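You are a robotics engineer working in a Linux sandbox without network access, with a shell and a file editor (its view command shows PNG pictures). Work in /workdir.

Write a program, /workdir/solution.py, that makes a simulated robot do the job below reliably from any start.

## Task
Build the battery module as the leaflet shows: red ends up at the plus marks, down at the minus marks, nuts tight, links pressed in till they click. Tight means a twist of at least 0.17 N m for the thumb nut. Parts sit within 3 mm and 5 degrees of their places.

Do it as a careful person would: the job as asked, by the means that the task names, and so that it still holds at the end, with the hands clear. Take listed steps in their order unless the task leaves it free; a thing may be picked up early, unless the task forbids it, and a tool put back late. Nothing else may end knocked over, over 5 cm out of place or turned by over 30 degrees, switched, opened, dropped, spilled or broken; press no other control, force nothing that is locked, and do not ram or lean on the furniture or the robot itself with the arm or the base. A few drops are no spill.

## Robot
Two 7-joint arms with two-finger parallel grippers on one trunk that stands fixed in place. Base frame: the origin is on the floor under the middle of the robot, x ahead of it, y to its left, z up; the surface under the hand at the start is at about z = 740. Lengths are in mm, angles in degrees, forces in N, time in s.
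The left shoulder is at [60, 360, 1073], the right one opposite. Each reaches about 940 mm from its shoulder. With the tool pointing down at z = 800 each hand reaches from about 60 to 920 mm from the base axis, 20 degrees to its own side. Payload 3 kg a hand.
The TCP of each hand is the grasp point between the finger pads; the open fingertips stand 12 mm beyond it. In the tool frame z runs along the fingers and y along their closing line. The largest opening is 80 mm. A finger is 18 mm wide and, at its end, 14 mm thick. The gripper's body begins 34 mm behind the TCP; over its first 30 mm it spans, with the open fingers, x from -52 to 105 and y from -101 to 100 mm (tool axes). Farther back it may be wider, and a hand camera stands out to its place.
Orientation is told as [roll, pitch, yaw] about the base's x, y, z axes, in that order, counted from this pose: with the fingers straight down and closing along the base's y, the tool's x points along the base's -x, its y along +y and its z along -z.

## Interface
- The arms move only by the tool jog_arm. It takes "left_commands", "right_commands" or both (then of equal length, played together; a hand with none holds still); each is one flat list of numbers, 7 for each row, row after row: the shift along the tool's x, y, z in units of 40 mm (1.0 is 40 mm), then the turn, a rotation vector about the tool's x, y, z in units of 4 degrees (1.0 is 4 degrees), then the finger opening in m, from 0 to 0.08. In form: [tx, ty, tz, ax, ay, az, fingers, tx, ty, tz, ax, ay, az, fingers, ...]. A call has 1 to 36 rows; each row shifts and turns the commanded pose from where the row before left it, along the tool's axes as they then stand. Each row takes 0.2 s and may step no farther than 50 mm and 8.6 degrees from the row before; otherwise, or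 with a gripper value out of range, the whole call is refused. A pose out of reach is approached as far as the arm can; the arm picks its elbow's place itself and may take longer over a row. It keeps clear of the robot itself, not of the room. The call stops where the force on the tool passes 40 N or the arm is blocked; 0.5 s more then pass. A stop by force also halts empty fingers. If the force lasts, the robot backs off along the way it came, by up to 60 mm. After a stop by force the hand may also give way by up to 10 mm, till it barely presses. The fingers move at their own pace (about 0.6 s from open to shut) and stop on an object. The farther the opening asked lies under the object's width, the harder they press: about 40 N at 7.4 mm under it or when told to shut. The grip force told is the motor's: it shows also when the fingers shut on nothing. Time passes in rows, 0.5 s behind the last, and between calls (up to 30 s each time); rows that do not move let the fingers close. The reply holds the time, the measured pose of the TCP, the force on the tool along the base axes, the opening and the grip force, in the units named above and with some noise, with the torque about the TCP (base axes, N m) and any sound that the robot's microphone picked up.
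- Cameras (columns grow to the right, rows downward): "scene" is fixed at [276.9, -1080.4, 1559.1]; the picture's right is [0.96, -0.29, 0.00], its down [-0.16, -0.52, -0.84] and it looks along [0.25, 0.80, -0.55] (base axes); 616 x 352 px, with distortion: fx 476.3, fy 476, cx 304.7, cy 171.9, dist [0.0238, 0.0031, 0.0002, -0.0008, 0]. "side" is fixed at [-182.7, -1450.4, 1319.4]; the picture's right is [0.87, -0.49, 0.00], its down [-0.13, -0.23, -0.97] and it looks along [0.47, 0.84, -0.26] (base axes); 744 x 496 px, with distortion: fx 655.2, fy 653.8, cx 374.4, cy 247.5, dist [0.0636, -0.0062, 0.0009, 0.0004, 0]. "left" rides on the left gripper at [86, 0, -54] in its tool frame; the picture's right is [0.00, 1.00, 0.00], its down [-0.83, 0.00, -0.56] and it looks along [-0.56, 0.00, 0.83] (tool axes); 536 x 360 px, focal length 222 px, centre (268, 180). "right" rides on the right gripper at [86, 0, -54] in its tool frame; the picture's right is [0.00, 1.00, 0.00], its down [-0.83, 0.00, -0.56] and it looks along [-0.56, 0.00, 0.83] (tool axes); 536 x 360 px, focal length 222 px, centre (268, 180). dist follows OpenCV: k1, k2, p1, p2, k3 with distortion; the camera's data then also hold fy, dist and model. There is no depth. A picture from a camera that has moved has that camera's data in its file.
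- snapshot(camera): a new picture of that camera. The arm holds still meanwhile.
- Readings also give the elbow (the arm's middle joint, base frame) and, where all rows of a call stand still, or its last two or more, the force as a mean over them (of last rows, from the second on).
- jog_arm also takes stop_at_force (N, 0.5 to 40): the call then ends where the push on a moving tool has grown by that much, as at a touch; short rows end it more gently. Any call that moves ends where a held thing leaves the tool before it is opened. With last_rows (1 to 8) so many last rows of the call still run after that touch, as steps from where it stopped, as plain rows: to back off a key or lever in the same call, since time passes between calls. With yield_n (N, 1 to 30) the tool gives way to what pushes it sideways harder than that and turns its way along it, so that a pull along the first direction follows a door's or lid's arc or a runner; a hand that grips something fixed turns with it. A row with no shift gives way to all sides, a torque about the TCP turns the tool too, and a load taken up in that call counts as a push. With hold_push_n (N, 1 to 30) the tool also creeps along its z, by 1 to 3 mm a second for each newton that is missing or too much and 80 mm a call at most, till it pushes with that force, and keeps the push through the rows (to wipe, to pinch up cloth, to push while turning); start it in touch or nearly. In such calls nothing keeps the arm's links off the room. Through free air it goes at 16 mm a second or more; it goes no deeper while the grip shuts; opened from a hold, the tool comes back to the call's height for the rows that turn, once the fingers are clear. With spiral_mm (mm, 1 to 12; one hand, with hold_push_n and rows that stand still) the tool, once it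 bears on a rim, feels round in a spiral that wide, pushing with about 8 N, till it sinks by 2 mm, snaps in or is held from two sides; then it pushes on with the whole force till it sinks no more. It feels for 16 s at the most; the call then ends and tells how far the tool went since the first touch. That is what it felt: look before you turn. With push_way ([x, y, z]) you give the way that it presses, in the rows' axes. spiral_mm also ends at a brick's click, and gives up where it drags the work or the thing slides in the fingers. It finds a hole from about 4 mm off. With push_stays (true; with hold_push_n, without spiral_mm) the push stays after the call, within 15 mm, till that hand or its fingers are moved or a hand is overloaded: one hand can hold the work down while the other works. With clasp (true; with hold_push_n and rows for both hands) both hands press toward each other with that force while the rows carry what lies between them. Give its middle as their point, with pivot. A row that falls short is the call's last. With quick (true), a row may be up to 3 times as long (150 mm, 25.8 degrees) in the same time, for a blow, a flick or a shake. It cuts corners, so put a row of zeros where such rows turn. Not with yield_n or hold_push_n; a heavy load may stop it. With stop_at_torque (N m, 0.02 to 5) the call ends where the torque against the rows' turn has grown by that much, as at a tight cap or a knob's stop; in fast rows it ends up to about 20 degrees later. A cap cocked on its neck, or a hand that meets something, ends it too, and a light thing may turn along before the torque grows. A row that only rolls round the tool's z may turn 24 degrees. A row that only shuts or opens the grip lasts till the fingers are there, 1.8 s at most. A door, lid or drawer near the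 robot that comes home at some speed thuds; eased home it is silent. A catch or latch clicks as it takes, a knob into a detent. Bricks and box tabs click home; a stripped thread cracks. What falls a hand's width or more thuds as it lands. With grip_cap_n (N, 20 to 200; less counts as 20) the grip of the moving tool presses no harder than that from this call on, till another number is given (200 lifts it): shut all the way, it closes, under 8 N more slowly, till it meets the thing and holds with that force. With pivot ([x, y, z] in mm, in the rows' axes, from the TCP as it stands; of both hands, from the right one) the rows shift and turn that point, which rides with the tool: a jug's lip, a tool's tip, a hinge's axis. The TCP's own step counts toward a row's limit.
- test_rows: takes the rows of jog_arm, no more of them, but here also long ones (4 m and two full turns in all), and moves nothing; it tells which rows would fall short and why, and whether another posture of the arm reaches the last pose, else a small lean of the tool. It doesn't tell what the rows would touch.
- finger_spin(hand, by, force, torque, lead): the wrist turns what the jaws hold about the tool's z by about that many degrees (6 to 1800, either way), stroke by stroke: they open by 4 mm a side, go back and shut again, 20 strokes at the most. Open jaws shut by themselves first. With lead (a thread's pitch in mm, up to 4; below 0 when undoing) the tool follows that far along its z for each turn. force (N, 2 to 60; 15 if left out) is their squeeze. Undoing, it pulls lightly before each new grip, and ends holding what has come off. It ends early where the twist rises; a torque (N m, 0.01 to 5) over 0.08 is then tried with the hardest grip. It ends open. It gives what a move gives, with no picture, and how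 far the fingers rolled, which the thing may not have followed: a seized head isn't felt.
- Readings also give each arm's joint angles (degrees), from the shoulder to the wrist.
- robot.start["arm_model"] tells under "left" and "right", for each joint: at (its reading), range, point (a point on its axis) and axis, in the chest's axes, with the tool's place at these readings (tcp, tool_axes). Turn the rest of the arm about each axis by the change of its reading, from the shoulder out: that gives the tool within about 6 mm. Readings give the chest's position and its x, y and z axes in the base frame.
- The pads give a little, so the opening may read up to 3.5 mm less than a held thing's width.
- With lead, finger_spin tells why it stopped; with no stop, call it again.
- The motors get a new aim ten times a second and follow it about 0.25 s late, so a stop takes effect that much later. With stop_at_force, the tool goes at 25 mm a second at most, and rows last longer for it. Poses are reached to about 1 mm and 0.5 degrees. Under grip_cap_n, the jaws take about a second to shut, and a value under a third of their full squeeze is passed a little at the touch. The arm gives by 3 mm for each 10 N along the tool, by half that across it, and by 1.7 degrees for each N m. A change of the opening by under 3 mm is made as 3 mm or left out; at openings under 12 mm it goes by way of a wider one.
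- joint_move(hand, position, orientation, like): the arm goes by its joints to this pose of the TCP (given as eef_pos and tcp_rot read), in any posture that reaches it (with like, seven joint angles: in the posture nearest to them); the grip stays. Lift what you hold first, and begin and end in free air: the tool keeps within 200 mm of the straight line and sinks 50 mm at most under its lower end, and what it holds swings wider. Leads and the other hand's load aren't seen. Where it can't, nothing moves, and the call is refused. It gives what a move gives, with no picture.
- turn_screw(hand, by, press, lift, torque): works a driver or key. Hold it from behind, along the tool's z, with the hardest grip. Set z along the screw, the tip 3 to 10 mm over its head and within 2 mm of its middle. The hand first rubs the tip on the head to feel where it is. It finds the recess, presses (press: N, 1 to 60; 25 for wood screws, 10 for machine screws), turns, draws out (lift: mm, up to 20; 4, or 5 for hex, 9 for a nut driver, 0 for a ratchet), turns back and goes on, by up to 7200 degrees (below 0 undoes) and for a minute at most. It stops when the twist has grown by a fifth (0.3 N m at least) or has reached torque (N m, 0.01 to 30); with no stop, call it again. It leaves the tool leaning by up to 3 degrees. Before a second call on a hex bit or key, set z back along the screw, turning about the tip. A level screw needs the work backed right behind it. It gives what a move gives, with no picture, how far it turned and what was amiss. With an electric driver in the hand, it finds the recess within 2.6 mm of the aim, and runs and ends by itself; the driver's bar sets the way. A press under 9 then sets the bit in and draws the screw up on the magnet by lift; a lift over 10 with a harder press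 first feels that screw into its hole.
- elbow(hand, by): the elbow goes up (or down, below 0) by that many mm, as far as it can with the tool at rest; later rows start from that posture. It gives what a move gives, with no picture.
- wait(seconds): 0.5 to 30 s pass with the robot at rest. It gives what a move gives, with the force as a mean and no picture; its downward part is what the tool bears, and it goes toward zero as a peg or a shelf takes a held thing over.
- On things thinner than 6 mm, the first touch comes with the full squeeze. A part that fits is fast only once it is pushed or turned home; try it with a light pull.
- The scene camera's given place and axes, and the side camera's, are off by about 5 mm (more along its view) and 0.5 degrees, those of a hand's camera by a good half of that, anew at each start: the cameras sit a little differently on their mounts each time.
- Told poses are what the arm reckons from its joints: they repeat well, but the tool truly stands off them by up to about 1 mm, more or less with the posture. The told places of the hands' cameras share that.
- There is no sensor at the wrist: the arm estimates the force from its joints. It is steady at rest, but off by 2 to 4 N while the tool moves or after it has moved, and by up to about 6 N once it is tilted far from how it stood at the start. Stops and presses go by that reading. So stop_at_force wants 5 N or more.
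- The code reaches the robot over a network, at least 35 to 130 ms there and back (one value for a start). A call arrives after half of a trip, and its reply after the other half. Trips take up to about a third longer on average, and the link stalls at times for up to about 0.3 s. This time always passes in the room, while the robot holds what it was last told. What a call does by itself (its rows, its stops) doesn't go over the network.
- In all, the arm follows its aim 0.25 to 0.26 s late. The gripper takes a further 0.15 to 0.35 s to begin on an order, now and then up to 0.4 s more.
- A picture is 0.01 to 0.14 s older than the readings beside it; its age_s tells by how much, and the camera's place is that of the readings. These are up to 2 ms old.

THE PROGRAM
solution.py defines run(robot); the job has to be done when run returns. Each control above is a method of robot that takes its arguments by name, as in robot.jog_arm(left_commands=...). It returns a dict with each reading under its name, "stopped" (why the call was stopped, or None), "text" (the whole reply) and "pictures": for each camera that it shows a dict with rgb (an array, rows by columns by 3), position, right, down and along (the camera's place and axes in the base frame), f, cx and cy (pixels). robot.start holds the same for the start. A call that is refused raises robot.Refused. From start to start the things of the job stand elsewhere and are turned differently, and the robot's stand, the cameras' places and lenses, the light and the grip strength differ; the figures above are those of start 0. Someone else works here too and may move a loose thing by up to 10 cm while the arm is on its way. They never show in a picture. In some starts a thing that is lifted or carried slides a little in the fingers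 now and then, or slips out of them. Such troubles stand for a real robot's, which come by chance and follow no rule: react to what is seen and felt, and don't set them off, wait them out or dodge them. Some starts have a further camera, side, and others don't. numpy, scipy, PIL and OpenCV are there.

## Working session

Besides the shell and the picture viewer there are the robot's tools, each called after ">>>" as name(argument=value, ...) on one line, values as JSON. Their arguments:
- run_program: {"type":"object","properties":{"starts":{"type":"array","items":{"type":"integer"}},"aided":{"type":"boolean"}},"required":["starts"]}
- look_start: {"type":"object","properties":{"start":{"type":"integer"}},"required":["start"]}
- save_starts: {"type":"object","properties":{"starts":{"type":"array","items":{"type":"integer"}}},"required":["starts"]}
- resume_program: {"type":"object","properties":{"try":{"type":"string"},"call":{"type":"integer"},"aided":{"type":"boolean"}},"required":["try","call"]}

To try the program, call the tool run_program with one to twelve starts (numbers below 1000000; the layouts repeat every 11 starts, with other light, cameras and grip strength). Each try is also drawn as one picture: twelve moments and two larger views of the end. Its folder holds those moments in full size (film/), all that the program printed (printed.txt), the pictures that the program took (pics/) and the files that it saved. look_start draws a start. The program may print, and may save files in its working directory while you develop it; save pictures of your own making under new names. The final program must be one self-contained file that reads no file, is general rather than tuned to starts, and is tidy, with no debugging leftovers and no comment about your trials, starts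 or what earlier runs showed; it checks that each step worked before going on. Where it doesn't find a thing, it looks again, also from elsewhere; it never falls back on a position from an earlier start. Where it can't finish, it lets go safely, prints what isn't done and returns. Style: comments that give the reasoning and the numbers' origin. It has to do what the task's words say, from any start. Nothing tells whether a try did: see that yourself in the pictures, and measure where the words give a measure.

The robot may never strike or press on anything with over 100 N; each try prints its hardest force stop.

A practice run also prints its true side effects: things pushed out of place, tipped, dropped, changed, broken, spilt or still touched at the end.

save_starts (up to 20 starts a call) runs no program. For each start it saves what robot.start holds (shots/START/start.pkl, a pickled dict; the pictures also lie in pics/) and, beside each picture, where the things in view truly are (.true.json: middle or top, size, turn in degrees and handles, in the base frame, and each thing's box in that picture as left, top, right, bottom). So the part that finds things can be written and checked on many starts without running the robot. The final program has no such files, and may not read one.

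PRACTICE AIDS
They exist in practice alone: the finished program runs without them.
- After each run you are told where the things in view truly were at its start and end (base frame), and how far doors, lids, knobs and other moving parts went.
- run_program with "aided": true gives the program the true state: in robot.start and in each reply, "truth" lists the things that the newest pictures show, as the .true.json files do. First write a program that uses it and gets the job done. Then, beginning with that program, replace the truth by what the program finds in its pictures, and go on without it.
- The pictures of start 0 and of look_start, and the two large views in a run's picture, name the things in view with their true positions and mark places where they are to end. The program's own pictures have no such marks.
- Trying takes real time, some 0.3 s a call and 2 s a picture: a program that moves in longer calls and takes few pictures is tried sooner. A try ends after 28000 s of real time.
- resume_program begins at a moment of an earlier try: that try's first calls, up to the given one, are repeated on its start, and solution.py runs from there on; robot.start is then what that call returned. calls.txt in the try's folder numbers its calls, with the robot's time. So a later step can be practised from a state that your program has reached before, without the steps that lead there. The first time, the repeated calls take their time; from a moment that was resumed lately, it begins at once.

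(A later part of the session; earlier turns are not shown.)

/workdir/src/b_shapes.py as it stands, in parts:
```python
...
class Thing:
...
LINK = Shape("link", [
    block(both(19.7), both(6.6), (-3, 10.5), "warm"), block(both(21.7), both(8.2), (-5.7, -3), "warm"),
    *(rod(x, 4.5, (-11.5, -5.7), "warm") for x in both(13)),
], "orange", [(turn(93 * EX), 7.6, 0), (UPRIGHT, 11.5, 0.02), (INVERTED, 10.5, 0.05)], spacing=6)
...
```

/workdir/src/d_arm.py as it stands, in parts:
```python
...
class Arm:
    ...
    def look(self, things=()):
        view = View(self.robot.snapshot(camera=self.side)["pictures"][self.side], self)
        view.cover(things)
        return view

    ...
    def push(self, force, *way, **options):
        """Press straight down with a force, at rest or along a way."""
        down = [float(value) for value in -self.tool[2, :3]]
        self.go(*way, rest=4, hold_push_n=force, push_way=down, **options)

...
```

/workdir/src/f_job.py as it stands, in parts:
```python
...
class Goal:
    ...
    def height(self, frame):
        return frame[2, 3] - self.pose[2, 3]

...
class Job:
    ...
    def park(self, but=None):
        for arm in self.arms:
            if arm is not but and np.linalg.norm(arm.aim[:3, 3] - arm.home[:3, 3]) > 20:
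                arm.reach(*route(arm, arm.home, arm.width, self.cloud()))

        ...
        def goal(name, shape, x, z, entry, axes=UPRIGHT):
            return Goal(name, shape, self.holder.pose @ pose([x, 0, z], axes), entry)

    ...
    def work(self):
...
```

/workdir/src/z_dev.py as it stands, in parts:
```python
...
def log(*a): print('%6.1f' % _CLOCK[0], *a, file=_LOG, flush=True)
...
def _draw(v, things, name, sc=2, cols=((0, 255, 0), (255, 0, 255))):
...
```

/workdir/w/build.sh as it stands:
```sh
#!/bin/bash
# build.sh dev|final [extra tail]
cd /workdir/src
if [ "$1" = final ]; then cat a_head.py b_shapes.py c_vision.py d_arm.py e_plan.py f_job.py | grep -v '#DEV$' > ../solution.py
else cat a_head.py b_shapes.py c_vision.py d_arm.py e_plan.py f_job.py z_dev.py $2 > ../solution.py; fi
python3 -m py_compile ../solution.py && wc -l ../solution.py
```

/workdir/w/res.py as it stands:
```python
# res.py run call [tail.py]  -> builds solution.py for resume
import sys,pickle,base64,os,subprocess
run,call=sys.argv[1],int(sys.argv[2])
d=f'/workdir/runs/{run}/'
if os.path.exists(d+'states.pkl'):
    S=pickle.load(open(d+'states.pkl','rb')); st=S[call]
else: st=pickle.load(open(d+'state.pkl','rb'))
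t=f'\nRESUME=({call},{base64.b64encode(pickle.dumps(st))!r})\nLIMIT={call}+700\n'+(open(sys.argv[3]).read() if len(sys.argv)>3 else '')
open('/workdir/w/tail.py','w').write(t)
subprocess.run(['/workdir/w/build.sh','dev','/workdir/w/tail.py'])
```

View /workdir/start0/pics/000_scene.png

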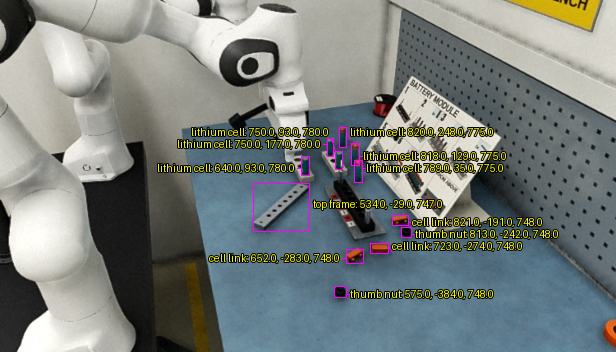

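```bash
cd /workdir; cat > w/x4.py <<'E'
def PRESS(job, arm, goal):
    _draw(arm.look(),[(Thing(LINK,arm.load),0)],'x')
    for f in (6,10,14,18,22,26,30):
        arm.push(f); log('  pushed',f,'left %.2f'%goal.height(arm.load), arm.reply[arm.side+'_ft_force'])
        if 'click' in arm.reply['text']: break
    _draw(arm.look(),[(Thing(LINK,arm.load),0)],'x')
def resumed(job):
    job.work(); job.park()
E
python3 w/res.py 012_start9 358 w/x4.py; tail -30 runs/012_start9/log.txt | cut -c1-220; tail -5 runs/012_start9/calls.txt | cut -c1-200
```

```text
1634 ../solution.py
 918.5     go l [759.9 330.4 980.1] [-0. 10. -0.] miss [-0.1  0.4  0.1 -0.1  0.  -0.1] w 80.1 F [-0. -3.  1.]   
 920.5     go l [660.8  90.2 979.5] [ 0. 10.  0.] miss [ 0.8  0.2 -0.5  0.2 -0.1  0.2] w 80.1 F [ 0. -1. -1.]   
 920.5      cand rack 0.79 (array([589.2, 236.4, 740.2]), 1) True
 920.5      cand rack 0.82 (array([698.7, 236.2, 739.6]), 1) True
 920.5      cand link 0.79 (array([ 632. , -172.7,  747.6]), 93) True
 920.5      cand link 0.42 (array([1023.1, -541.9,  747.6]), 92) True
 920.5      cand link 0.45 (array([1011.4, -555.8,  747.5]), 93) True
 920.5      cand link 0.78 (array([ 596.5, -255.8,  747.8]), 93) True
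 920.5      cand link 0.78 (array([ 754.3, -143.9,  747.8]), 93) True
 920.5   found holder [670.    1.2 740. ] tilt 0.7 yaw 90.1
 920.5   found leaflet [825.7 -68.4 739.6] tilt 90.0 yaw -7.9
 920.5   found rack [589.2 236.4 740.2] tilt 0.5 yaw -89.7
 920.5   found rack [698.7 236.2 739.6] tilt 0.5 yaw 90.1
 920.5   found cell [669.3  65.8 789.5] tilt 0.7 yaw 90.1
 920.5   found cell [669.5  13.8 789.1] tilt 0.7 yaw 90.1
 920.5   found cell [669.6 -38.2 788.7] tilt 0.7 yaw 90.1
 920.5   found cell [669.4  39.8 789.3] tilt 179.3 yaw 90.1
 920.5   found cell [669.5 -12.2 788.9] tilt 179.3 yaw 90.1
 920.5   found cell [669.7 -64.2 788.5] tilt 179.3 yaw 90.1
 920.5   found top frame [669.2   0.6 820. ] tilt 0.7 yaw 90.1
 920.5   found thumb nut [669.2 -97.5 838.1] tilt 0.7 yaw 90.1
 920.5   found thumb nut [668.7  98.5 839.5] tilt 0.7 yaw 90.1
 920.5   found link [ 632.  -172.7  747.6] tilt 93.2 yaw -152.1
 920.5   found link [ 596.5 -255.8  747.8] tilt 92.9 yaw 54.2
 920.5   found link [ 754.3 -143.9  747.8] tilt 93.2 yaw 156.4
 920.5 MARK call 397
 920.5 TROUBLE no room to take the link
 929.7     go l [ 399.4  429.7 1049.1] [ 0.  0. -0.] miss [-0.6 -0.3 -0.9  0.   0.2 -0.1] w 80.1 F [ 1. -2.  0.]   
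 929.7 MARK call 398
 929.7 wall 998 cpu 73
394 918.5 s jog_arm
395 918.5 s snapshot
396 920.5 s jog_arm
397 920.5 s snapshot
398 929.7 s jog_arm
```

>>> resume_program(try="012_start9", call=358, aided=true)

```text
start 9: the program ran to its end; ended at 1008 s after 162 calls; force stops 1, the hardest at 48 N; side effects: cm link1 is still touched; picture: runs/016_start9/film.png
truly, at the start (base frame, mm): lithium cell middle [753.0, -6.0, 775.0], turned -2.0 degrees; lithium cell middle [584.0, 77.0, 775.0], turned 101.0 degrees; lithium cell middle [590.0, 193.0, 780.0], turned -90.0 degrees; lithium cell middle [700.0, 277.0, 780.0], turned -90.0 degrees; lithium cell middle [414.0, 210.0, 775.0], turned -47.0 degrees; lithium cell middle [700.0, 193.0, 780.0], turned -90.0 degrees; top frame middle [486.0, -19.0, 747.0], turned 104.0 degrees; thumb nut middle [447.0, -174.0, 748.0], turned -41.0 degrees; thumb nut middle [757.0, -336.0, 748.0], turned -152.0 degrees; cell link middle [595.0, -256.0, 748.0], turned 54.0 degrees; cell link middle [632.0, -174.0, 748.0], turned -153.0 degrees; cell link middle [754.0, -146.0, 748.0], turned 156.0 degrees
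truly, at the end (base frame, mm): 
link 1-2: the right arm did not get through: out of reach
link 1-2: the left arm did not get through: out of reach
link 1-2: the left arm did not get through: out of reach
link 1-2: the left arm did not get through: out of reach
```

```bash
cd /workdir; cut -c1-260 runs/016_start9/log.txt | head -120
```

```text
   0.0 MARK call 358
   0.0    test_rows right hand would fall short: row 1, 2, 3 (row 1: joint 2, 7 at its end (1 is at the shoulder); short by 17.0 mm and 2.0 degrees; another posture of the arm reaches the last pose)
   0.0    test_rows right hand would fall short: row 4, 5, 6, 7 (row 4: the arm would meet the other arm; short by 36.0 mm and 19.0 degrees; another posture of the arm reaches the last pose)
   0.0    test_rows right hand would fall short: row 1, 2, 3 (row 1: joint 2, 7 at its end (1 is at the shoulder); short by 17.0 mm and 2.0 degrees; another posture of the arm reaches the last pose)
   0.0    test_rows right hand would fall short: row 4, 5, 6, 7 (row 4: the arm would meet the other arm; short by 36.0 mm and 19.0 degrees; another posture of the arm reaches the last pose)
 723.4     MISS right joints allow a turn about the tool's z of: [310.0, -20.0] | stops so far: 1, the hardest at 48 N [14.9, 78.1, 87.5, 68.4, -77.6, 93.8, -182.7]
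 723.4     go r [471.9 251.4 955.1] [ -0.  -2. -94.] miss [-242.8  418.6   75.1] w 36.1 F [-1. -1. -1.]   
 725.6     MISS right joints allow a turn about the tool's z of: [300.0, -20.0] | stops so far: 1, the hardest at 48 N [15.0, 78.1, 87.4, 68.3, -77.6, 93.8, -182.7]
 725.6     go r [471.  252.3 954.9] [ -0.  -2. -94.] miss [-243.7  419.5   74.9    0.1    2.5  145.9] w 36.1 F [-1. -2. -1.]   
 725.6 TROUBLE the right arm did not get through: out of reach
 733.2     go r [ 539.2 -330.9  998.1] [ 0. 10.  0.] miss [-0.8 -0.9 -1.9  0.2 -0.1 -0. ] w 80.1 F [-2.  1. -0.]   
 735.2     go r [ 759.7 -330.5  979.6] [ 0. 10. -0.] miss [-0.3 -0.5 -0.4  0.1 -0.  -0.1] w 80.1 F [-3.  2. -1.]   
 737.3     go r [659.9 -89.9 979.5] [ 0. 10.  0.] miss [-0.1  0.1 -0.5  0.  -0.1  0. ] w 80.1 F [-1.  1.  1.]   
 739.9     go r [ 400.1 -429.  1049.3] [0. 0. 0.] miss [ 0.1  1.  -0.7  0.2  0.   0.1] w 80.1 F [ 0. -0.  0.]   
 741.5     go l [539.8 328.8 998.7] [-0. 10. -0.] miss [-0.2 -1.2 -1.3 -0.1  0.4 -0.5] w 80.1 F [0. 0. 0.]   
 743.3     go l [759.4 330.3 979.8] [ 0. 10.  0.] miss [-0.6  0.3 -0.2  0.2  0.3  0.2] w 80.1 F [0. 0. 0.]   
 745.6     go l [659.6  89.9 979.7] [ 0. 10. -0.] miss [-0.4 -0.1 -0.3 -0.  -0.3 -0.2] w 80.1 F [ 2.  0. -1.]   
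 745.6      cand rack 0.82 (array([589.6, 235.8, 740.1]), 0) True
 745.6      cand rack 0.83 (array([698.8, 235.9, 740.1]), 0) True
 745.6      cand link 0.79 (array([ 632.2, -173.6,  747.7]), 93) True
 745.6      cand link 0.42 (array([1024.4, -542. ,  747.7]), 93) True
 745.6      cand link 0.43 (array([1012.2, -559.7,  748.4]), 171) True
 745.6      cand link 0.41 (array([1024.9, -539.9,  750.2]), 179) True
 745.6      cand link 0.79 (array([ 754.5, -144.6,  747.7]), 93) True
 745.6      cand link 0.78 (array([ 596.5, -256.6,  747.7]), 93) True
 745.6   found holder [670.    1.2 740. ] tilt 0.7 yaw 90.1
 745.6   found leaflet [825.7 -68.4 739.6] tilt 90.0 yaw -7.9
 745.6   found rack [589.6 235.8 740.1] tilt 0.2 yaw -89.8
 745.6   found rack [698.8 235.9 740.1] tilt 0.5 yaw -90.1
 745.6   found cell [669.3  65.8 789.5] tilt 0.7 yaw 90.1
 745.6   found cell [669.5  13.8 789.1] tilt 0.7 yaw 90.1
 745.6   found cell [669.6 -38.2 788.7] tilt 0.7 yaw 90.1
 745.6   found cell [669.4  39.8 789.3] tilt 179.3 yaw 90.1
 745.6   found cell [669.5 -12.2 788.9] tilt 179.3 yaw 90.1
 745.6   found cell [669.7 -64.2 788.5] tilt 179.3 yaw 90.1
 745.6   found top frame [669.2   0.6 820. ] tilt 0.7 yaw 90.1
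 745.6   found thumb nut [669.2 -97.5 838.1] tilt 0.7 yaw 90.1
 745.6   found thumb nut [668.7  98.5 839.5] tilt 0.7 yaw 90.1
 745.6   found link [ 632.2 -173.6  747.7] tilt 92.7 yaw -152.6
 745.6   found link [ 754.5 -144.6  747.7] tilt 93.0 yaw 155.8
 745.6   found link [ 596.5 -256.6  747.7] tilt 92.8 yaw 53.8
 745.6 MARK call 378
 758.6     go l [ 399.7  429.6 1049.4] [-0. -0. -0.] miss [-0.3 -0.4 -0.6 -0.2 -0.3 -0.3] w 80.1 F [ 2. -1. -0.]   
 763.6     go r [ 765.8 -151.3  800.4] [  0.  18. 156.] miss [-0.3 -1.  -1.1 -0.3  0.1 -0.2] w 37.8 F [ 0.  0. -0.]   
 763.6   close#7 link q 0.88 [ 754.2 -145.1  747.6] tilt 93.0 yaw 156.5 moved [-0.3 -0.6 -0.1]
 763.6   move right link pick [ 766.  -150.8  756.3] lean 18 yaw 156 open 38 -> table [529.    6.9 756.4] lean 18 yaw -30
 765.2     go r [ 765.8 -151.5  800.5] [  0.  18. 156.] miss [-0.1 -0.7 -0.9 -0.2  0.1 -0. ] w 37.8 F [ 0.  0. -1.]   
 766.8     go r [ 766.  -151.3  776.5] [ -0.  18. 156.] miss [ 0.1 -0.5  0.1  0.1 -0.3  0. ] w 37.8 F [-1. -0.  1.] {'stop_at_force': 10}  
 768.3     go r [ 765.9 -150.9  756. ] [ -0.  18. 156.] miss [-0.  -0.1 -0.4  0.1 -0.2 -0.1] w 37.8 F [-1. -1.  1.] {'stop_at_force': 10}  
 769.6     go r [ 766.  -150.8  755.9] [  0.  18. 156.] miss [ 0.1  0.  -0.3 -0.2  0.3  0. ] w 22.1 F [-1. -1. -0.]   
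 777.1     go r [528.7   6.9 796.7] [  0.  18. -30.] miss [-0.2 -0.1  0.8  0.3  0.1  0.3] w 22.1 F [-2. -1. -1.]   
 777.1   load#8 link share 0.85 shift(tool) [ 1.2  -0.   -0.35] turn [-0.16  2.3   0.05]
 778.0     go r [528.6   6.6 764.4] [  0.  18. -30.] miss [-0.3 -0.4  0.5 -0.1 -0.2  0. ] w 22.1 F [-4.  1.  1.]   
 779.5     go r [529.1   6.4 755.7] [  0.  18. -30.] miss [ 0.2 -0.6  0.8 -0.1 -0.2  0. ] w 22.1 F [-4.  0.  3.] {'stop_at_force': 6}  
 781.1     go r [529.    6.2 754.8] [  0.  18. -30.] miss [ 0.  -0.5 -0.5  0.3  0.3 -0. ] w 31.1 F [-4.  0.  1.]   
 782.0     go r [529.1   6.  774.4] [  0.  18. -30.] miss [ 0.1 -0.4 -0.7  0.1  0.1 -0. ] w 31.1 F [-2. -0. -2.]   
 783.0     go r [529.    6.1 799.6] [  0.  18. -30.] miss [-0.  -0.1 -0.1  0.1  0.1 -0. ] w 31.1 F [-2.  1. -0.]   
 783.0 MARK call 394
 783.0    test_rows right hand would fall short: row 10 (row 10: joint 5 at its end (1 is at the shoulder); short by 19.0 mm and 0.0 degrees; no clear posture reaches the last pose from here; it does with the tool turned by [7.0, 4.0, 13.0] degrees about the b
 785.1     go r [529.    6.1 799.5] [  0.  18. -30.] miss [-0.  -0.1 -0.5  0.   0.1 -0. ] w 31.1 F [-2.  1. -0.]   
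 790.8     go r [533.8 -11.4 803.5] [   1.   54. -120.] miss [ 0.2 -0.3  0.6 -0.2 -0.4 -0.1] w 55.2 F [-0. -2.  1.]   
 790.8   close#9 link q 0.84 [539.7   0.1 747.6] tilt 93.0 yaw -29.8 moved [-0.3  0.1 -0. ]
 790.8    test_rows right hand would fall short: row 11, 12 (row 11: joint 2, 7 at its end (1 is at the shoulder); short by 7.0 mm and 31.0 degrees; no clear posture reaches the last pose from here; it does with the tool turned by [7.0, 4.0, 13.0] degrees abou
 790.8   move right link pick [533.4 -11.1 757.8] lean 54 yaw -120 open 55.4 -> table [531.1  -5.1 764.3] lean 36 yaw 30
 793.2     go r [533.5 -10.8 802.3] [  -0.   54. -120.] miss [ 0.2  0.3 -0.6  0.1  0.  -0.1] w 55.2 F [ 0. -2.  0.]   
 794.7     go r [532.7 -10.7 777.7] [  -0.   54. -120.] miss [-0.6  0.4 -0.2  0.1  0.  -0.1] w 55.2 F [ 0. -3.  2.] {'stop_at_force': 10}  
 796.0     go r [533.7 -11.7 758.2] [  -0.   54. -120.] miss [ 0.4 -0.6  0.3  0.1  0.  -0.1] w 55.2 F [ 0. -2.  1.] {'stop_at_force': 10}  
 797.9     go r [533.2 -11.3 758.1] [  -0.   54. -120.] miss [-0.3  0.1  0.1 -0.1  0.3  0.3] w 39.2 F [ 0. -3.  0.]   
 803.3     go r [530.4  -4.4 804.3] [  0. -36.  30.] miss [-0.5  0.8 -0.3 -0.   0.2 -0.1] w 39.2 F [-1. -2. -1.]   
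 803.3   load#10 link share 0.82 shift(tool) [ 0.01 -0.01 -0.41] turn [-0.1  -1.05  0.13]
 804.3     go r [531.9  -5.7 773.3] [ -0. -36.  30.] miss [ 1.  -0.5  0.7 -0.1 -0.4  0.3] w 39.2 F [-1. -2. -1.]   
 805.9     go r [530.9  -5.  764.9] [ -0. -36.  30.] miss [ 0.   0.2  1.3 -0.1  0.   0.1] w 39.2 F [ 1. -4.  2.] {'stop_at_force': 6}  
 807.5     go r [529.9  -5.3 763.1] [ -0. -36.  30.] miss [-1.  -0.2 -1.2 -0.1  0.   0.2] w 48.2 F [ 0. -4.  0.]   
 808.4     go r [530.   -5.1 782.8] [ -0. -36.  30.] miss [-0.4  0.1 -0.9 -0.   0.  -0. ] w 48.2 F [ 0. -2. -2.]   
 809.3     go r [530.6  -5.8 808.2] [ -0. -36.  30.] miss [ 0.4 -0.6 -0.  -0.   0.  -0. ] w 48.2 F [-0. -2. -2.]   
 809.3 MARK call 412
 814.0     go r [ 397.9 -430.1 1049.7] [ 0. -0.  0.] miss [-2.1 -0.1 -0.3  0.3 -0.3  0. ] w 48.2 F [-1.  2. -1.]   
 817.2     go l [540.1   1.4 805.9] [ -0.  -3. -60.] miss [ 0.1  1.4 -0.8 -0.   0.2 -0. ] w 29.4 F [ 0. -1.  1.]   
 817.2   close#11 link q 0.84 [539.5  -0.9 751.5] tilt 0.0 yaw -59.8 moved [-0.5 -0.9 -0. ]
 817.2   move left link pick [539.5  -0.9 761.3] lean 0 yaw -60 open 29.2 -> SEAT [668.9  52.5 846.4] lean 0 yaw -90
 818.9     go l [540.6  -0.6 805.9] [ -0.   0. -60.] miss [ 1.1  0.2 -0.4  0.   0.1  0.3] w 29.4 F [ 1. -0. -0.]   
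 820.4     go l [539.4   0.4 781.1] [ -0.   0. -60.] miss [-0.1  1.2 -0.2  0.   0.1  0.2] w 29.4 F [ 0. -1.  2.] {'stop_at_force': 10}  
 821.8     go l [539.5  -1.1 761.2] [ -0.   0. -60.] miss [-0.  -0.3 -0.1  0.   0.1  0.2] w 29.4 F [ 1. -0.  1.] {'stop_at_force': 10}  
 823.1     go l [539.8  -0.9 761.3] [ -0.   0. -60.] miss [ 0.3  0.1  0.1 -0.1  0.  -0.4] w 14.3 F [ 1. -0.  1.]   
 825.9     go l [668.3  52.6 867. ] [  0.   0. -90.] miss [-0.6  0.3  0.6  0.4 -0.2  0.1] w 14.3 F [ 2. -1. -0.]   
 825.9   load#12 link share 0.64 shift(tool) [-0.25 -0.05  0.32] turn [ 0.01  1.91 -0.02]
 827.0     go l [669.   52.  862.6] [ -0.   0. -90.] miss [ 0.1 -0.3  0.2 -0.   0.2  0.2] w 14.3 F [ 1. -2.  0.]   
 828.0     go l [669.2  52.  858.5] [ -0.   0. -90.] miss [ 0.3 -0.3  0.1 -0.   0.2  0.2] w 14.3 F [ 0. -1.  1.]   
 828.9     go l [668.4  52.7 855. ] [  0.  -0. -90.] miss [-0.5  0.4 -0.4 -0.4 -0.2 -0.3] w 14.3 F [ 0. -1.  2.]   
 830.2     MISS left joints allow a turn about the tool's z of: [170.0, -210.0] | stops so far: 1, the hardest at 48 N [14.6, 40.2, 14.1, 95.5, -13.0, 45.4, -55.2]
 830.2     go l [669.6  52.  846.8] [  0.   0. -90.] miss [ 0.7 -0.3  3.4] w 14.3 F [ 0. -1.  6.]   
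 831.8     go l [669.6  52.  846.8] [  0.   0. -90.] miss [ 0.7 -0.3  3.4  0.  -0.5  0.1] w 14.3 F [ 0. -1.  6.] {'stop_at_force': 8}  
 831.8   fit_in link 1-2 left 0.4 [ 0.72 -0.29] 
 831.8 MARK call 428
 833.2     TEXT jog_arm left joints allow a turn about the tool's z of: [170.0, -210.0] | stops so far: 1, the hardest at 48 N
 833.2     go l [669.6  52.  846.8] [  0.   0. -90.] miss [0. 0. 0. 0. 0. 0.] w 14.3 F [ 0. -1.  6.] {'hold_push_n': 6, 'push_way': [-0.0, -0.008726535498373936, 0.9999619230641714]}  
 833.2   pushed 6 left 0.44 [0.5, -0.7, 5.8]
 834.6     TEXT jog_arm left joints allow a turn about the tool's z of: [170.0, -210.0] | stops so far: 1, the hardest at 48 N
 834.6     go l [669.6  51.9 846.6] [  1.   0. -90.] miss [ 0.  -0.1 -0.2  0.  -0.1  0.1] w 14.3 F [-2.  1. 12.] {'hold_push_n': 10, 'push_way': [-0.0, -0.008726535498373936, 0.9999619230641714]}  
 834.6   pushed 10 left 0.24 [-1.7, 0.8, 11.5]
 835.9     TEXT jog_arm left joints allow a turn about the tool's z of: [170.0, -210.0] | stops so far: 1, the hardest at 48 N
 835.9     go l [669.7  51.8 846.5] [  1.   0. -90.] miss [ 0.1 -0.1 -0.1  0.  -0.1 -0. ] w 14.3 F [-2.  2. 15.] {'hold_push_n': 14, 'push_way': [-0.0, -0.010471784116245792, 0.9999451693655119]}  
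 835.9   pushed 14 left 0.14 [-1.9, 2.2, 14.7]
 837.3     TEXT jog_arm left joints allow a turn about the tool's z of: [170.0, -210.0] | heard: snap | stops so far: 1, the hardest at 48 N
 837.3     go l [669.9  52.  845.8] [  1.   0. -90.] miss [ 0.2  0.2 -0.7 -0.   0.1  0. ] w 14.3 F [-2.  2. 15.] {'hold_push_n': 18, 'push_way': [-0.0, -0.01221700083524717, 0.9999253696604522]}  ['heard: snap']
 837.3   pushed 18 left -0.56 [-1.7, 1.8, 15.2]
 838.6     TEXT jog_arm left joints allow a turn about the tool's z of: [170.0, -210.0] | stops so far: 1, the hardest at 48 N
 838.6     go l [669.9  52.  845.8] [  1.   0. -90.] miss [ 0.   0.   0.   0.  -0.1 -0. ] w 14.3 F [-5.  3. 22.] {'hold_push_n': 22, 'push_way': [-0.0, -0.010471784116245792, 0.9999451693655119]}  
 838.6   pushed 22 left -0.56 [-4.7, 3.4, 22.3]
 840.0     TEXT jog_arm left joints allow a turn about the tool's z of: [170.0, -210.0] | stops so far: 1, the hardest at 48 N
 840.0     go l [669.9  52.  845.7] [  1.  -0. -90.] miss [ 0.   0.  -0.1 -0.1 -0.1  0. ] w 14.3 F [-6.  4. 26.] {'hold_push_n': 26, 'push_way': [-0.0, -0.01221700083524717, 0.9999253696604522]}  
 840.0   pushed 26 left -0.66 [-6.5, 4.5, 25.9]
 841.3     TEXT jog_arm left joints allow a turn about the tool's z of: [170.0, -210.0] | stops so far: 1, the hardest at 48 N
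 841.3     go l [669.9  52.  845.7] [  1.  -0. -90.] miss [ 0.   0.   0.   0.  -0.1  0. ] w 14.3 F [-8.  6. 30.] {'hold_push_n': 30, 'push_way': [0.001745328365898309, -0.013962159073533924, 0.9999010010710563]}  
 841.3   pushed 30 left -0.66 [-8.4, 5.6, 29.6]
 843.6     go l [669.9  52.  845.7] [  1.  -0. -90.] miss [ 0.   0.   0.  -0.1 -0.   0. ] w 23.5 F [ 0. -2.  1.]   
 844.7     MISS left joints allow a turn about the tool's z of: [170.0, -210.0] | stops so far: 1, the hardest at 48 N [14.3, 39.9, 14.4, 95.6, -12.8, 45.9, -55.3]
 844.7     go l [668.6  52.1 849.6] [  0.  -0. -90.] miss [ -1.3   0.1 -16.1] w 23.5 F [ 0. -1. -0.]   
 846.2     MISS left joints allow a turn about the tool's z of: [170.0, -210.0] | stops so far: 1, the hardest at 48 N [14.3, 39.9, 14.4, 95.5, -12.8, 45.9, -55.3]
 846.2     go l [668.7  52.  849.6] [  0.  -0. -90.] miss [ -1.2   0.  -16.1   0.    0.7  -0. ] w 23.5 F [ 0. -1. -0.]   
```

View /workdir/runs/016_start9/film.png

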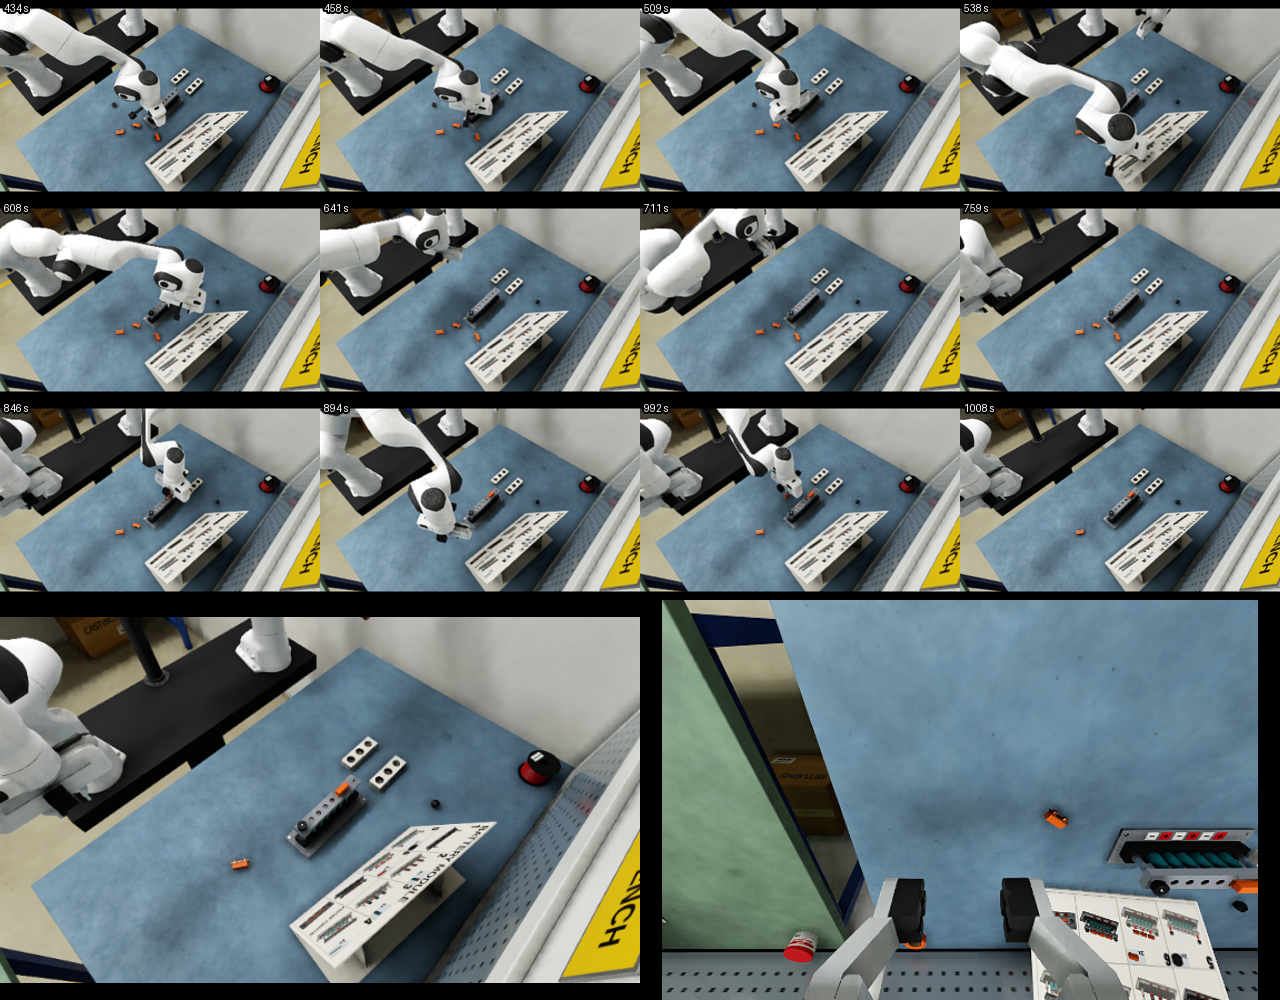

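```bash
cd /workdir; cut -c1-230 runs/016_start9/log.txt | sed -n '120,175p' | grep -v -e found -e cand; echo ......; grep -n 'MARK' runs/012_start9/log.txt; awk '/MARK call 311/,/MARK call 358/' runs/012_start9/log.txt | cut -c1-230 | tail -50
```

```text
 846.2     go l [668.7  52.  849.6] [  0.  -0. -90.] miss [ -1.2   0.  -16.1   0.    0.7  -0. ] w 23.5 F [ 0. -1. -0.]   
 846.2 TROUBLE the left arm did not get through: out of reach
 847.0     go l [669.1  52.1 859.9] [  0.  -0. -90.] miss [ 0.4  0.1 -0.1 -0.1 -0.   0. ] w 23.5 F [ 1. -1. -2.]   
 850.3     go l [ 540.6  330.2 1001.3] [ 0. 10. -0.] miss [ 0.6  0.2  1.3  0.2 -0.  -0.2] w 79.5 F [ 0. -2. -1.]   
 852.1     go l [760.6 329.6 979.6] [ 0. 10. -0.] miss [ 0.6 -0.4 -0.4  0.2  0.1 -0.3] w 79.5 F [-1. -0.  0.]   
 854.3     go l [660.7  89.1 980.2] [ 0. 10.  0.] miss [ 0.7 -0.9  0.2  0.2  0.  -0. ] w 79.5 F [0. 0. 0.]   
 857.8     go l [ 400.3  429.1 1049.8] [-0. -0.  0.] miss [ 0.3 -0.9 -0.2 -0.2 -0.1  0.1] w 79.5 F [ 0. -1. -0.]   
 859.5     go r [ 539.4 -329.9  999.6] [-0. 10. -0.] miss [-0.6  0.1 -0.4 -0.2  0.1 -0.3] w 80.1 F [-2.  1. -0.]   
 861.5     go r [ 760.1 -329.8  980. ] [-0. 10. -0.] miss [ 0.1  0.2 -0.  -0.1  0.1 -0.3] w 80.1 F [-2. -1. -0.]   
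 863.7     go r [659.6 -90.1 980. ] [-0. 10.  0.] miss [-0.4 -0.1 -0.  -0.1  0.1  0.1] w 80.1 F [-0.  1.  1.]   
 887.2     go r [ 418.7 -150.7  979.5] [-0. -0.  0.] miss [-1.3 -0.7 -0.5 -0.1 -0.1  0.1] w 80.1 F [-2. -1. -0.]   
 889.8     go r [ 639.8 -150.2  930.1] [ 0. -0. 70.] miss [-0.2 -0.2  0.1  0.3  0.2  0.2] w 80.1 F [-3. -1.  1.]   
 894.0     go r [ 699.5 -260.   929.9] [  0.   0. -60.] miss [-0.5  0.  -0.1  0.  -0.1 -0.2] w 80.1 F [-1.  0.  1.]   
 896.5     go r [ 619.7 -469.9  980.5] [ 0. 10.  0.] miss [-0.3  0.1  0.5  0.1 -0.2  0.1] w 80.1 F [-1.  2.  0.]   
 898.3     go r [ 400.7 -429.5 1050.1] [-0. -0.  0.] miss [ 0.7  0.5  0.1 -0.3 -0.1  0.2] w 80.1 F [ 0.  0. -0.]   
 901.2     go l [420.5 149.8 979.6] [ 0. -0.  0.] miss [ 0.5 -0.2 -0.4  0.  -0.1  0.1] w 79.5 F [ 1. -1.  0.]   
......
66: 510.0 MARK call 255
67: 510.0 MARK call 255
158: 587.0 MARK call 297
173: 626.6 MARK call 311
224: 847.8 MARK call 358
256: 866.5 MARK call 371
297: 889.4 MARK call 384
329: 920.5 MARK call 397
332: 929.7 MARK call 398
 668.6   spun [668.74  99.1  850.37] -0.5989527639019627
 669.4     go r [668.5  98.3 849.7] [ 0.  0. -1.] miss [-0.2 -0.1 -0.7  0.1 -0.  -0. ] w 37.8 F [ 0. -0. -2.]   
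 720.6     TEXT finger_spin fingers rolled: 720.0 | strokes: 5
 720.6   spun [670.04  98.8  847.67] -0.7986909917632374
 721.4     go r [669.3  98.4 848.8] [-0. -0. -1.] miss [ 0.6 -0.   0.3 -0.1 -0.1 -0. ] w 37.8 F [-1. -0. -2.]   
 771.7     TEXT finger_spin fingers rolled: 720.0 | strokes: 5
 771.7   spun [670.14  98.9  846.47] -1.8020944339139078
 772.4     go r [668.2  99.1 848.4] [-0. -0. -2.] miss [-0.5  0.7 -0.1 -0.3 -0.1  0. ] w 37.8 F [-2. -1. -0.]   
 786.1     TEXT finger_spin fingers rolled: 12.0 | strokes: 2 | stopped: the twist at the wrist rose to the torque asked for
 786.1   spun [668.54  99.6  848.37] -28.69982546685327
 791.0     go r [668.3  99.2 848.2] [  0.   0. 142.] miss [-0.4  0.8 -0.3 -0.1 -0.1  0.3] w 37.8 F [-2. -0.  1.]   
 791.0    row az 0 tz 0 z 848.57 yaw 142.2 M [0.06, -0.06, 0.01] F [-2.1, -0.7, 1.0] w 37.8 0.0 right joints allow a turn about the tool's z of: [230.0, -120.0]
 791.0    row az 0 tz 0 z 848.67 yaw 142.3 M [-0.07, 0.0, 0.12] F [1.8, 3.7, 1.0] w 24.1 30.1 right joints allow a turn about the tool's z of: [230.0, -120.0]
 791.0    row az 0 tz 0 z 848.57 yaw 142.3 M [0.06, -0.02, 0.11] F [-1.6, -0.3, 2.8] w 24.1 29.9 right joints allow a turn about the tool's z of: [230.0, -120.0]
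 791.0    row az -0.5 tz 0 z 848.57 yaw 142.8 M [0.1, -0.28, -0.02] F [-1.4, 2.5, 2.2] w 24.1 29.8 right joints allow a turn about the tool's z of: [230.0, -120.0]
 791.0    row az -0.5 tz 0 z 848.57 yaw 143.3 M [0.04, -0.13, -0.09] F [0.3, 1.8, 2.1] w 24.1 30.5 right joints allow a turn about the tool's z of: [230.0, -120.0]
 791.0    row az -0.5 tz 0 z 848.57 yaw 143.8 M [-0.01, -0.11, -0.05] F [-0.5, 1.2, 2.4] w 24.1 29.7 right joints allow a turn about the tool's z of: [240.0, -120.0]
 791.0    row az -0.5 tz 0 z 848.57 yaw 144.3 M [-0.11, -0.04, -0.01] F [3.9, 6.1, 1.8] w 24.1 30.3 right joints allow a turn about the tool's z of: [240.0, -120.0]
 791.0    row az -0.5 tz 0 z 848.57 yaw 144.8 M [0.06, -0.28, 0.04] F [2.6, 4.8, 1.9] w 24.1 29.5 right joints allow a turn about the tool's z of: [240.0, -120.0]
 791.0    row az -0.5 tz 0 z 848.67 yaw 145.3 M [-0.29, -0.03, -0.01] F [3.0, 5.6, 1.7] w 23.8 29.8 right joints allow a turn about the tool's z of: [240.0, -120.0]
 791.0    row az -0.5 tz 0 z 848.57 yaw 145.9 M [-0.31, 0.05, -0.08] F [2.8, 5.1, 1.6] w 23.8 30.2 right joints allow a turn about the tool's z of: [240.0, -120.0]
 791.0    row az -0.5 tz 0 z 848.57 yaw 146.4 M [-0.25, 0.04, -0.04] F [3.3, 5.4, 1.5] w 23.8 30.3 right joints allow a turn about the tool's z of: [240.0, -120.0]
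 791.0    row az -0.5 tz 0 z 848.57 yaw 146.5 M [-0.16, -0.03, -0.06] F [4.1, 6.6, 1.7] w 23.8 30.4 right joints allow a turn about the tool's z of: [240.0, -120.0]
 791.0    row az -0.5 tz 0 z 848.57 yaw 147.3 M [-0.23, 0.04, -0.14] F [3.4, 6.3, 1.2] w 23.8 30.4 right joints allow a turn about the tool's z of: [240.0, -120.0]
 791.0    row az -0.5 tz 0 z 848.57 yaw 147.9 M [-0.38, 0.14, -0.11] F [3.5, 5.9, 1.2] w 23.8 30.2 right joints allow a turn about the tool's z of: [240.0, -120.0]
 791.0    row az -0.5 tz 0 z 848.67 yaw 148.5 M [-0.24, 0.11, -0.24] F [0.7, 2.6, 1.0] w 23.8 30.3 right joints allow a turn about the tool's z of: [240.0, -120.0]
 791.0    row az -2 tz 0 z 848.67 yaw 150.1 M [0.02, -0.16, 0.04] F [1.0, 3.7, -0.2] w 23.8 30.6 right joints allow a turn about the tool's z of: [240.0, -110.0]
 791.0    row az -2 tz 0 z 848.67 yaw 152.2 M [-0.22, -0.08, -0.05] F [1.8, 3.6, 0.2] w 23.5 29.2 right joints allow a turn about the tool's z of: [240.0, -110.0]
 791.0    row az -2 tz 0 z 848.77 yaw 154.1 M [0.18, -0.19, -0.09] F [1.0, 1.5, 0.4] w 23.5 29.9 right joints allow a turn about the tool's z of: [250.0, -110.0]
 791.0    row az -2 tz 0 z 848.77 yaw 155.9 M [0.18, -0.19, -0.07] F [1.7, 2.6, -0.2] w 23.5 30.3 right joints allow a turn about the tool's z of: [250.0, -110.0]
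 791.0    row az -2 tz 0 z 848.77 yaw 158.1 M [-0.09, -0.02, -0.07] F [2.6, 4.8, 0.4] w 23.5 29.9 right joints allow a turn about the tool's z of: [250.0, -110.0]
 791.0    row az -2 tz 0 z 848.77 yaw 160.0 M [0.14, -0.18, -0.01] F [-2.9, -1.4, 1.5] w 23.5 30.2 right joints allow a turn about the tool's z of: [250.0, -100.0]
 791.0    row az -2 tz 0 z 848.77 yaw 162.1 M [-0.17, -0.2, -0.01] F [-1.4, -0.5, 0.4] w 23.5 30.0 right joints allow a turn about the tool's z of: [250.0, -100.0]
 791.0    row az -2 tz 0 z 848.77 yaw 164.0 M [0.02, -0.21, -0.04] F [-1.5, -0.8, 0.2] w 23.5 30.1 right joints allow a turn about the tool's z of: [260.0, -100.0]
 791.0    row az 2 tz 0 z 848.77 yaw 162.5 M [-0.07, -0.1, 0.09] F [-1.3, -0.1, -0.6] w 23.5 30.3 right joints allow a turn about the tool's z of: [250.0, -100.0]
 791.0    row az 2 tz 0 z 848.67 yaw 160.6 M [-0.12, -0.05, 0.14] F [-2.6, -1.9, 0.7] w 23.5 30.3 right joints allow a turn about the tool's z of: [250.0, -100.0]
 791.0    row az 2 tz 0 z 848.77 yaw 158.5 M [-0.02, -0.1, -0.01] F [-1.9, -1.6, 0.3] w 23.5 30.0 right joints allow a turn about the tool's z of: [250.0, -110.0]
 791.0    row az 2 tz 0 z 848.67 yaw 156.5 M [0.11, -0.23, 0.1] F [-2.4, -2.1, -0.7] w 23.5 29.4 right joints allow a turn about the tool's z of: [250.0, -110.0]
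 791.0    row az 2 tz 0 z 848.67 yaw 154.4 M [-0.11, 0.04, 0.1] F [-0.8, -0.5, -0.7] w 23.5 30.0 right joints allow a turn about the tool's z of: [250.0, -110.0]
 791.0    row az 2 tz 0 z 848.67 yaw 152.6 M [0.26, -0.17, 0.16] F [0.5, 3.0, -0.6] w 23.8 30.2 right joints allow a turn about the tool's z of: [240.0, -110.0]
 791.0    row az 2 tz 0 z 848.67 yaw 150.8 M [-0.04, -0.04, 0.09] F [0.3, 3.2, -0.5] w 23.8 30.3 right joints allow a turn about the tool's z of: [240.0, -110.0]
 791.0    row az 2 tz 0 z 848.77 yaw 148.5 M [0.38, -0.16, 0.15] F [0.6, 4.7, -0.5] w 23.8 30.4 right joints allow a turn about the tool's z of: [240.0, -120.0]
 791.0    row az 2 tz 0 z 848.67 yaw 146.9 M [0.08, -0.05, 0.25] F [0.2, 4.1, 0.5] w 23.8 30.2 right joints allow a turn about the tool's z of: [240.0, -120.0]
 791.0    row az 2 tz 0 z 848.67 yaw 144.9 M [0.17, -0.28, 0.17] F [1.3, 7.5, 0.6] w 23.8 30.2 right joints allow a turn about the tool's z of: [240.0, -120.0]
 791.0    row az 20 tz 0 z 848.77 yaw 124.4 M [0.14, -0.23, 0.08] F [1.0, 4.1, -0.4] w 24.1 29.7 right joints allow a turn about the tool's z of: [220.0, -140.0]
 791.0    row az 0 tz 0 z 848.77 yaw 124.3 M [-0.11, 0.07, 0.04] F [1.1, 3.3, -0.3] w 24.1 30.4 right joints allow a turn about the tool's z of: [220.0, -140.0]
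 791.0    row az 0 tz 0 z 848.77 yaw 124.3 M [-0.02, -0.06, 0.07] F [-1.3, 0.0, -0.3] w 36.1 0.1 right joints allow a turn about the tool's z of: [220.0, -140.0]
 847.8     go r [668.5  98.9 888.3] [ -0.   0. 124.] miss [-0.8 -0.6 -0.5  0.1  0.1 -0. ] w 36.1 F [-1.  0. -1.]   
 847.8   check#28 thumb nut q 0.88 [670.2  98.5 838.4] tilt 0.8 yaw 90.2 moved [ 1.5  0.  -1.1]
 847.8 MARK call 358
```

```bash
cd /workdir; sed -n '250,262p;305,315p;350,362p' runs/012_start9/calls.txt; echo; sed -n '250,262p;305,315p;352,365p' runs/016_start9/calls.txt; head -c 1500 runs/016_start9/printed.txt
```

```text
250 503.8 s jog_arm
251 505.4 s jog_arm
252 506.9 s jog_arm
253 509.2 s jog_arm
254 510.0 s jog_arm
255 510.0 s snapshot
256 510.3 s test_rows
257 514.1 s jog_arm
258 514.1 s snapshot
259 514.7 s test_rows
260 517.0 s jog_arm
261 517.1 s snapshot
262 517.4 s test_rows
305 614.8 s jog_arm
306 621.6 s jog_arm
307 621.6 s snapshot
308 622.7 s jog_arm
309 623.6 s jog_arm
310 624.6 s jog_arm
311 626.6 s jog_arm
312 668.6 s finger_spin
313 669.4 s jog_arm
314 720.6 s finger_spin
315 721.4 s jog_arm
350 833.0 s jog_arm
351 834.4 s jog_arm
352 835.7 s jog_arm
353 837.0 s jog_arm
354 842.6 s jog_arm
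355 843.9 s jog_arm
356 847.1 s jog_arm
357 847.8 s jog_arm
358 847.9 s snapshot
359 853.4 s jog_arm
360 853.4 s snapshot
361 855.4 s jog_arm
362 855.4 s snapshot

250 503.8 s jog_arm
251 505.4 s jog_arm
252 506.9 s jog_arm
253 509.2 s jog_arm
254 510.0 s jog_arm
255 510.0 s snapshot
256 510.3 s test_rows
257 514.1 s jog_arm
258 514.1 s snapshot
259 514.7 s test_rows
260 517.0 s jog_arm
261 517.1 s snapshot
262 517.4 s test_rows
305 616.8 s jog_arm
306 623.8 s jog_arm
307 623.9 s snapshot
308 624.9 s jog_arm
309 625.9 s jog_arm
310 626.8 s jog_arm
311 628.9 s jog_arm
312 631.0 s finger_spin
313 632.2 s jog_arm
314 635.5 s finger_spin
315 636.7 s jog_arm
352 696.7 s jog_arm
353 698.0 s jog_arm
354 703.2 s jog_arm
355 704.5 s jog_arm
356 706.9 s jog_arm
357 707.6 s jog_arm
358 707.7 s snapshot
359 708.4 s test_rows
360 709.2 s test_rows
361 710.5 s test_rows
362 711.3 s test_rows
363 720.6 s test_rows
364 723.4 s jog_arm
365 725.6 s jog_arm
link 1-2: the right arm did not get through: out of reach
link 1-2: the left arm did not get through: out of reach
link 1-2: the left arm did not get through: out of reach
link 1-2: the left arm did not get through: out of reach
```

```bash
cd /workdir; grep -h -A4 "hold_push_n" runs/010_start*/log.txt runs/012_start9/log.txt | grep -v TEXT | cut -c1-150 | head -70; grep -c MISS runs/010_start*/log.txt
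```

```text
 113.7     go l [720.6 -34.2 816.2] [  -0.    8. -119.] miss [ -2.    0.3 -16.9  -0.8  -0.6   1.1] w 20.5 F [-1. -4.  6.] {'hold_push_n': 10, 'spiral_
 113.7   spiral cell in pocket 1 left -1.4 [-2.38 -0.42] clock: 113.7
left_eef_pos: [720.5, -33.7, 815.3]
left_tcp_rot: [-0.2, 8.3, -118.9]
left_ft_force: [-1.3, -3.8, 5.6]
--
 169.6     go r [721.7 -35.2 818. ] [ 1. -9. 74.] miss [ -0.1   1.6 -18.    1.   -0.9  -0.5] w 20.5 F [0. 0. 1.] {'hold_push_n': 10, 'spiral_mm': 4, '
 169.6   spiral cell in pocket 1 left -0.6 [0.06 1.84] clock: 169.6
left_eef_pos: [399.2, 429.6, 1049.8]
left_tcp_rot: [0.0, 0.2, 0.3]
left_ft_force: [-2.9, -2.7, -1.5]
--
 368.4     go r [ 721.3 -165.9  817.6] [ 1.  5. 90.] miss [ -1.    0.7 -17.    0.2  -0.2   0.2] w 20.5 F [-1. -2.  2.] {'hold_push_n': 10, 'spiral_mm'
 368.4   spiral cell in pocket 6 left -1.5 [-0.96  1.32] clock: 368.4
left_eef_pos: [400.8, 430.3, 1048.7]
left_tcp_rot: [-0.1, 0.1, -0.2]
left_ft_force: [-0.7, -1.2, -0.6]
--
 395.6     go r [ 720.6 -101.   829.4] [ 1. -2. 90.] miss [ -2.3  -1.4 -32.7   1.8  -0.7  -0.1] w 35.8 F [-1. -1.  2.] {'hold_push_n': 10, 'spiral_mm'
 395.6   spiral top frame left 3.7 [-2.24 -1.39] clock: 395.6
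left_eef_pos: [400.7, 430.3, 1048.8]
left_tcp_rot: [-0.1, 0.0, -0.2]
left_ft_force: [-0.3, -1.8, -1.2]
--
 162.3     go l [670.4  40.  818.1] [ -1.  -1. -90.] miss [  0.5  -1.3 -17.9  -0.3   0.6  -0. ] w 20.4 F [-0.  0. -0.] {'hold_push_n': 10, 'spiral_mm'
 162.3   spiral cell in pocket 2 left -1.9 [ 0.79 -1.45] clock: 162.3
left_eef_pos: [671.0, 39.9, 818.3]
left_tcp_rot: [-0.8, -1.0, -89.8]
left_ft_force: [-0.3, 0.4, -0.3]
--
 186.8     go l [670.1 -16.8 812.9] [ -0.   0. -90.] miss [ -0.1  -2.2 -18.   -0.6   0.3   0.1] w 20.4 F [ 0. -0. -1.] {'hold_push_n': 10, 'spiral_mm'
 186.8   spiral cell in pocket 4 left -2.1 [ 0.53 -2.45] clock: 186.8
left_eef_pos: [670.7, -16.9, 813.1]
left_tcp_rot: [-0.4, 0.0, -89.9]
left_ft_force: [0.4, -0.1, -1.0]
--
 212.8     go l [669.5 -69.7 813.8] [ -0. -10. -90.] miss [ -0.4  -2.3 -17.8  -0.2  -0.2  -0.1] w 20.4 F [ 0. -0. -1.] {'hold_push_n': 10, 'spiral_mm'
 212.8   spiral cell in pocket 6 left -1.0 [-0.2  -2.38] clock: 212.8
left_eef_pos: [670.1, -69.8, 814.0]
left_tcp_rot: [-0.1, -10.1, -90.0]
left_ft_force: [0.2, -0.2, -1.0]
--
 118.0     go l [671.3 -36.7 818.3] [   0.    0. -135.] miss [  0.9   0.8 -16.   -0.5   0.8   0.2] w 20.4 F [ 1. -1.  1.] {'hold_push_n': 10, 'spiral_
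 118.0   spiral cell in pocket 5 left -1.2 [0.48 0.06] clock: 118.0
left_eef_pos: [671.6, -37.0, 818.2]
left_tcp_rot: [0.1, 0.4, -134.6]
left_ft_force: [0.6, -0.7, 1.3]
--
 164.3     go l [668.7 -15.9 813.3] [  1.  -0. -90.] miss [ -0.5  -2.7 -17.9  -0.3  -0.3  -0.4] w 20.7 F [0. 0. 3.] {'hold_push_n': 10, 'spiral_mm': 4
 164.3   spiral cell in pocket 4 left -2.1 [-0.51 -2.82] clock: 164.3
left_eef_pos: [669.0, -16.2, 813.2]
left_tcp_rot: [1.2, -0.3, -90.1]
left_ft_force: [0.2, 0.0, 2.7]
--
 190.2     go l [669.1 -69.  813. ] [  1.  -9. -90.] miss [ -0.7  -2.6 -18.   -0.1  -0.3  -0.5] w 20.4 F [ 0. -1.  2.] {'hold_push_n': 10, 'spiral_mm'
 190.2   spiral cell in pocket 6 left -1.0 [-0.31 -2.68] clock: 190.2
left_eef_pos: [669.4, -69.3, 812.9]
left_tcp_rot: [0.9, -9.4, -90.1]
left_ft_force: [0.0, -0.6, 1.8]
runs/010_start0/log.txt:0
runs/010_start4/log.txt:0
runs/010_start9/log.txt:0
```

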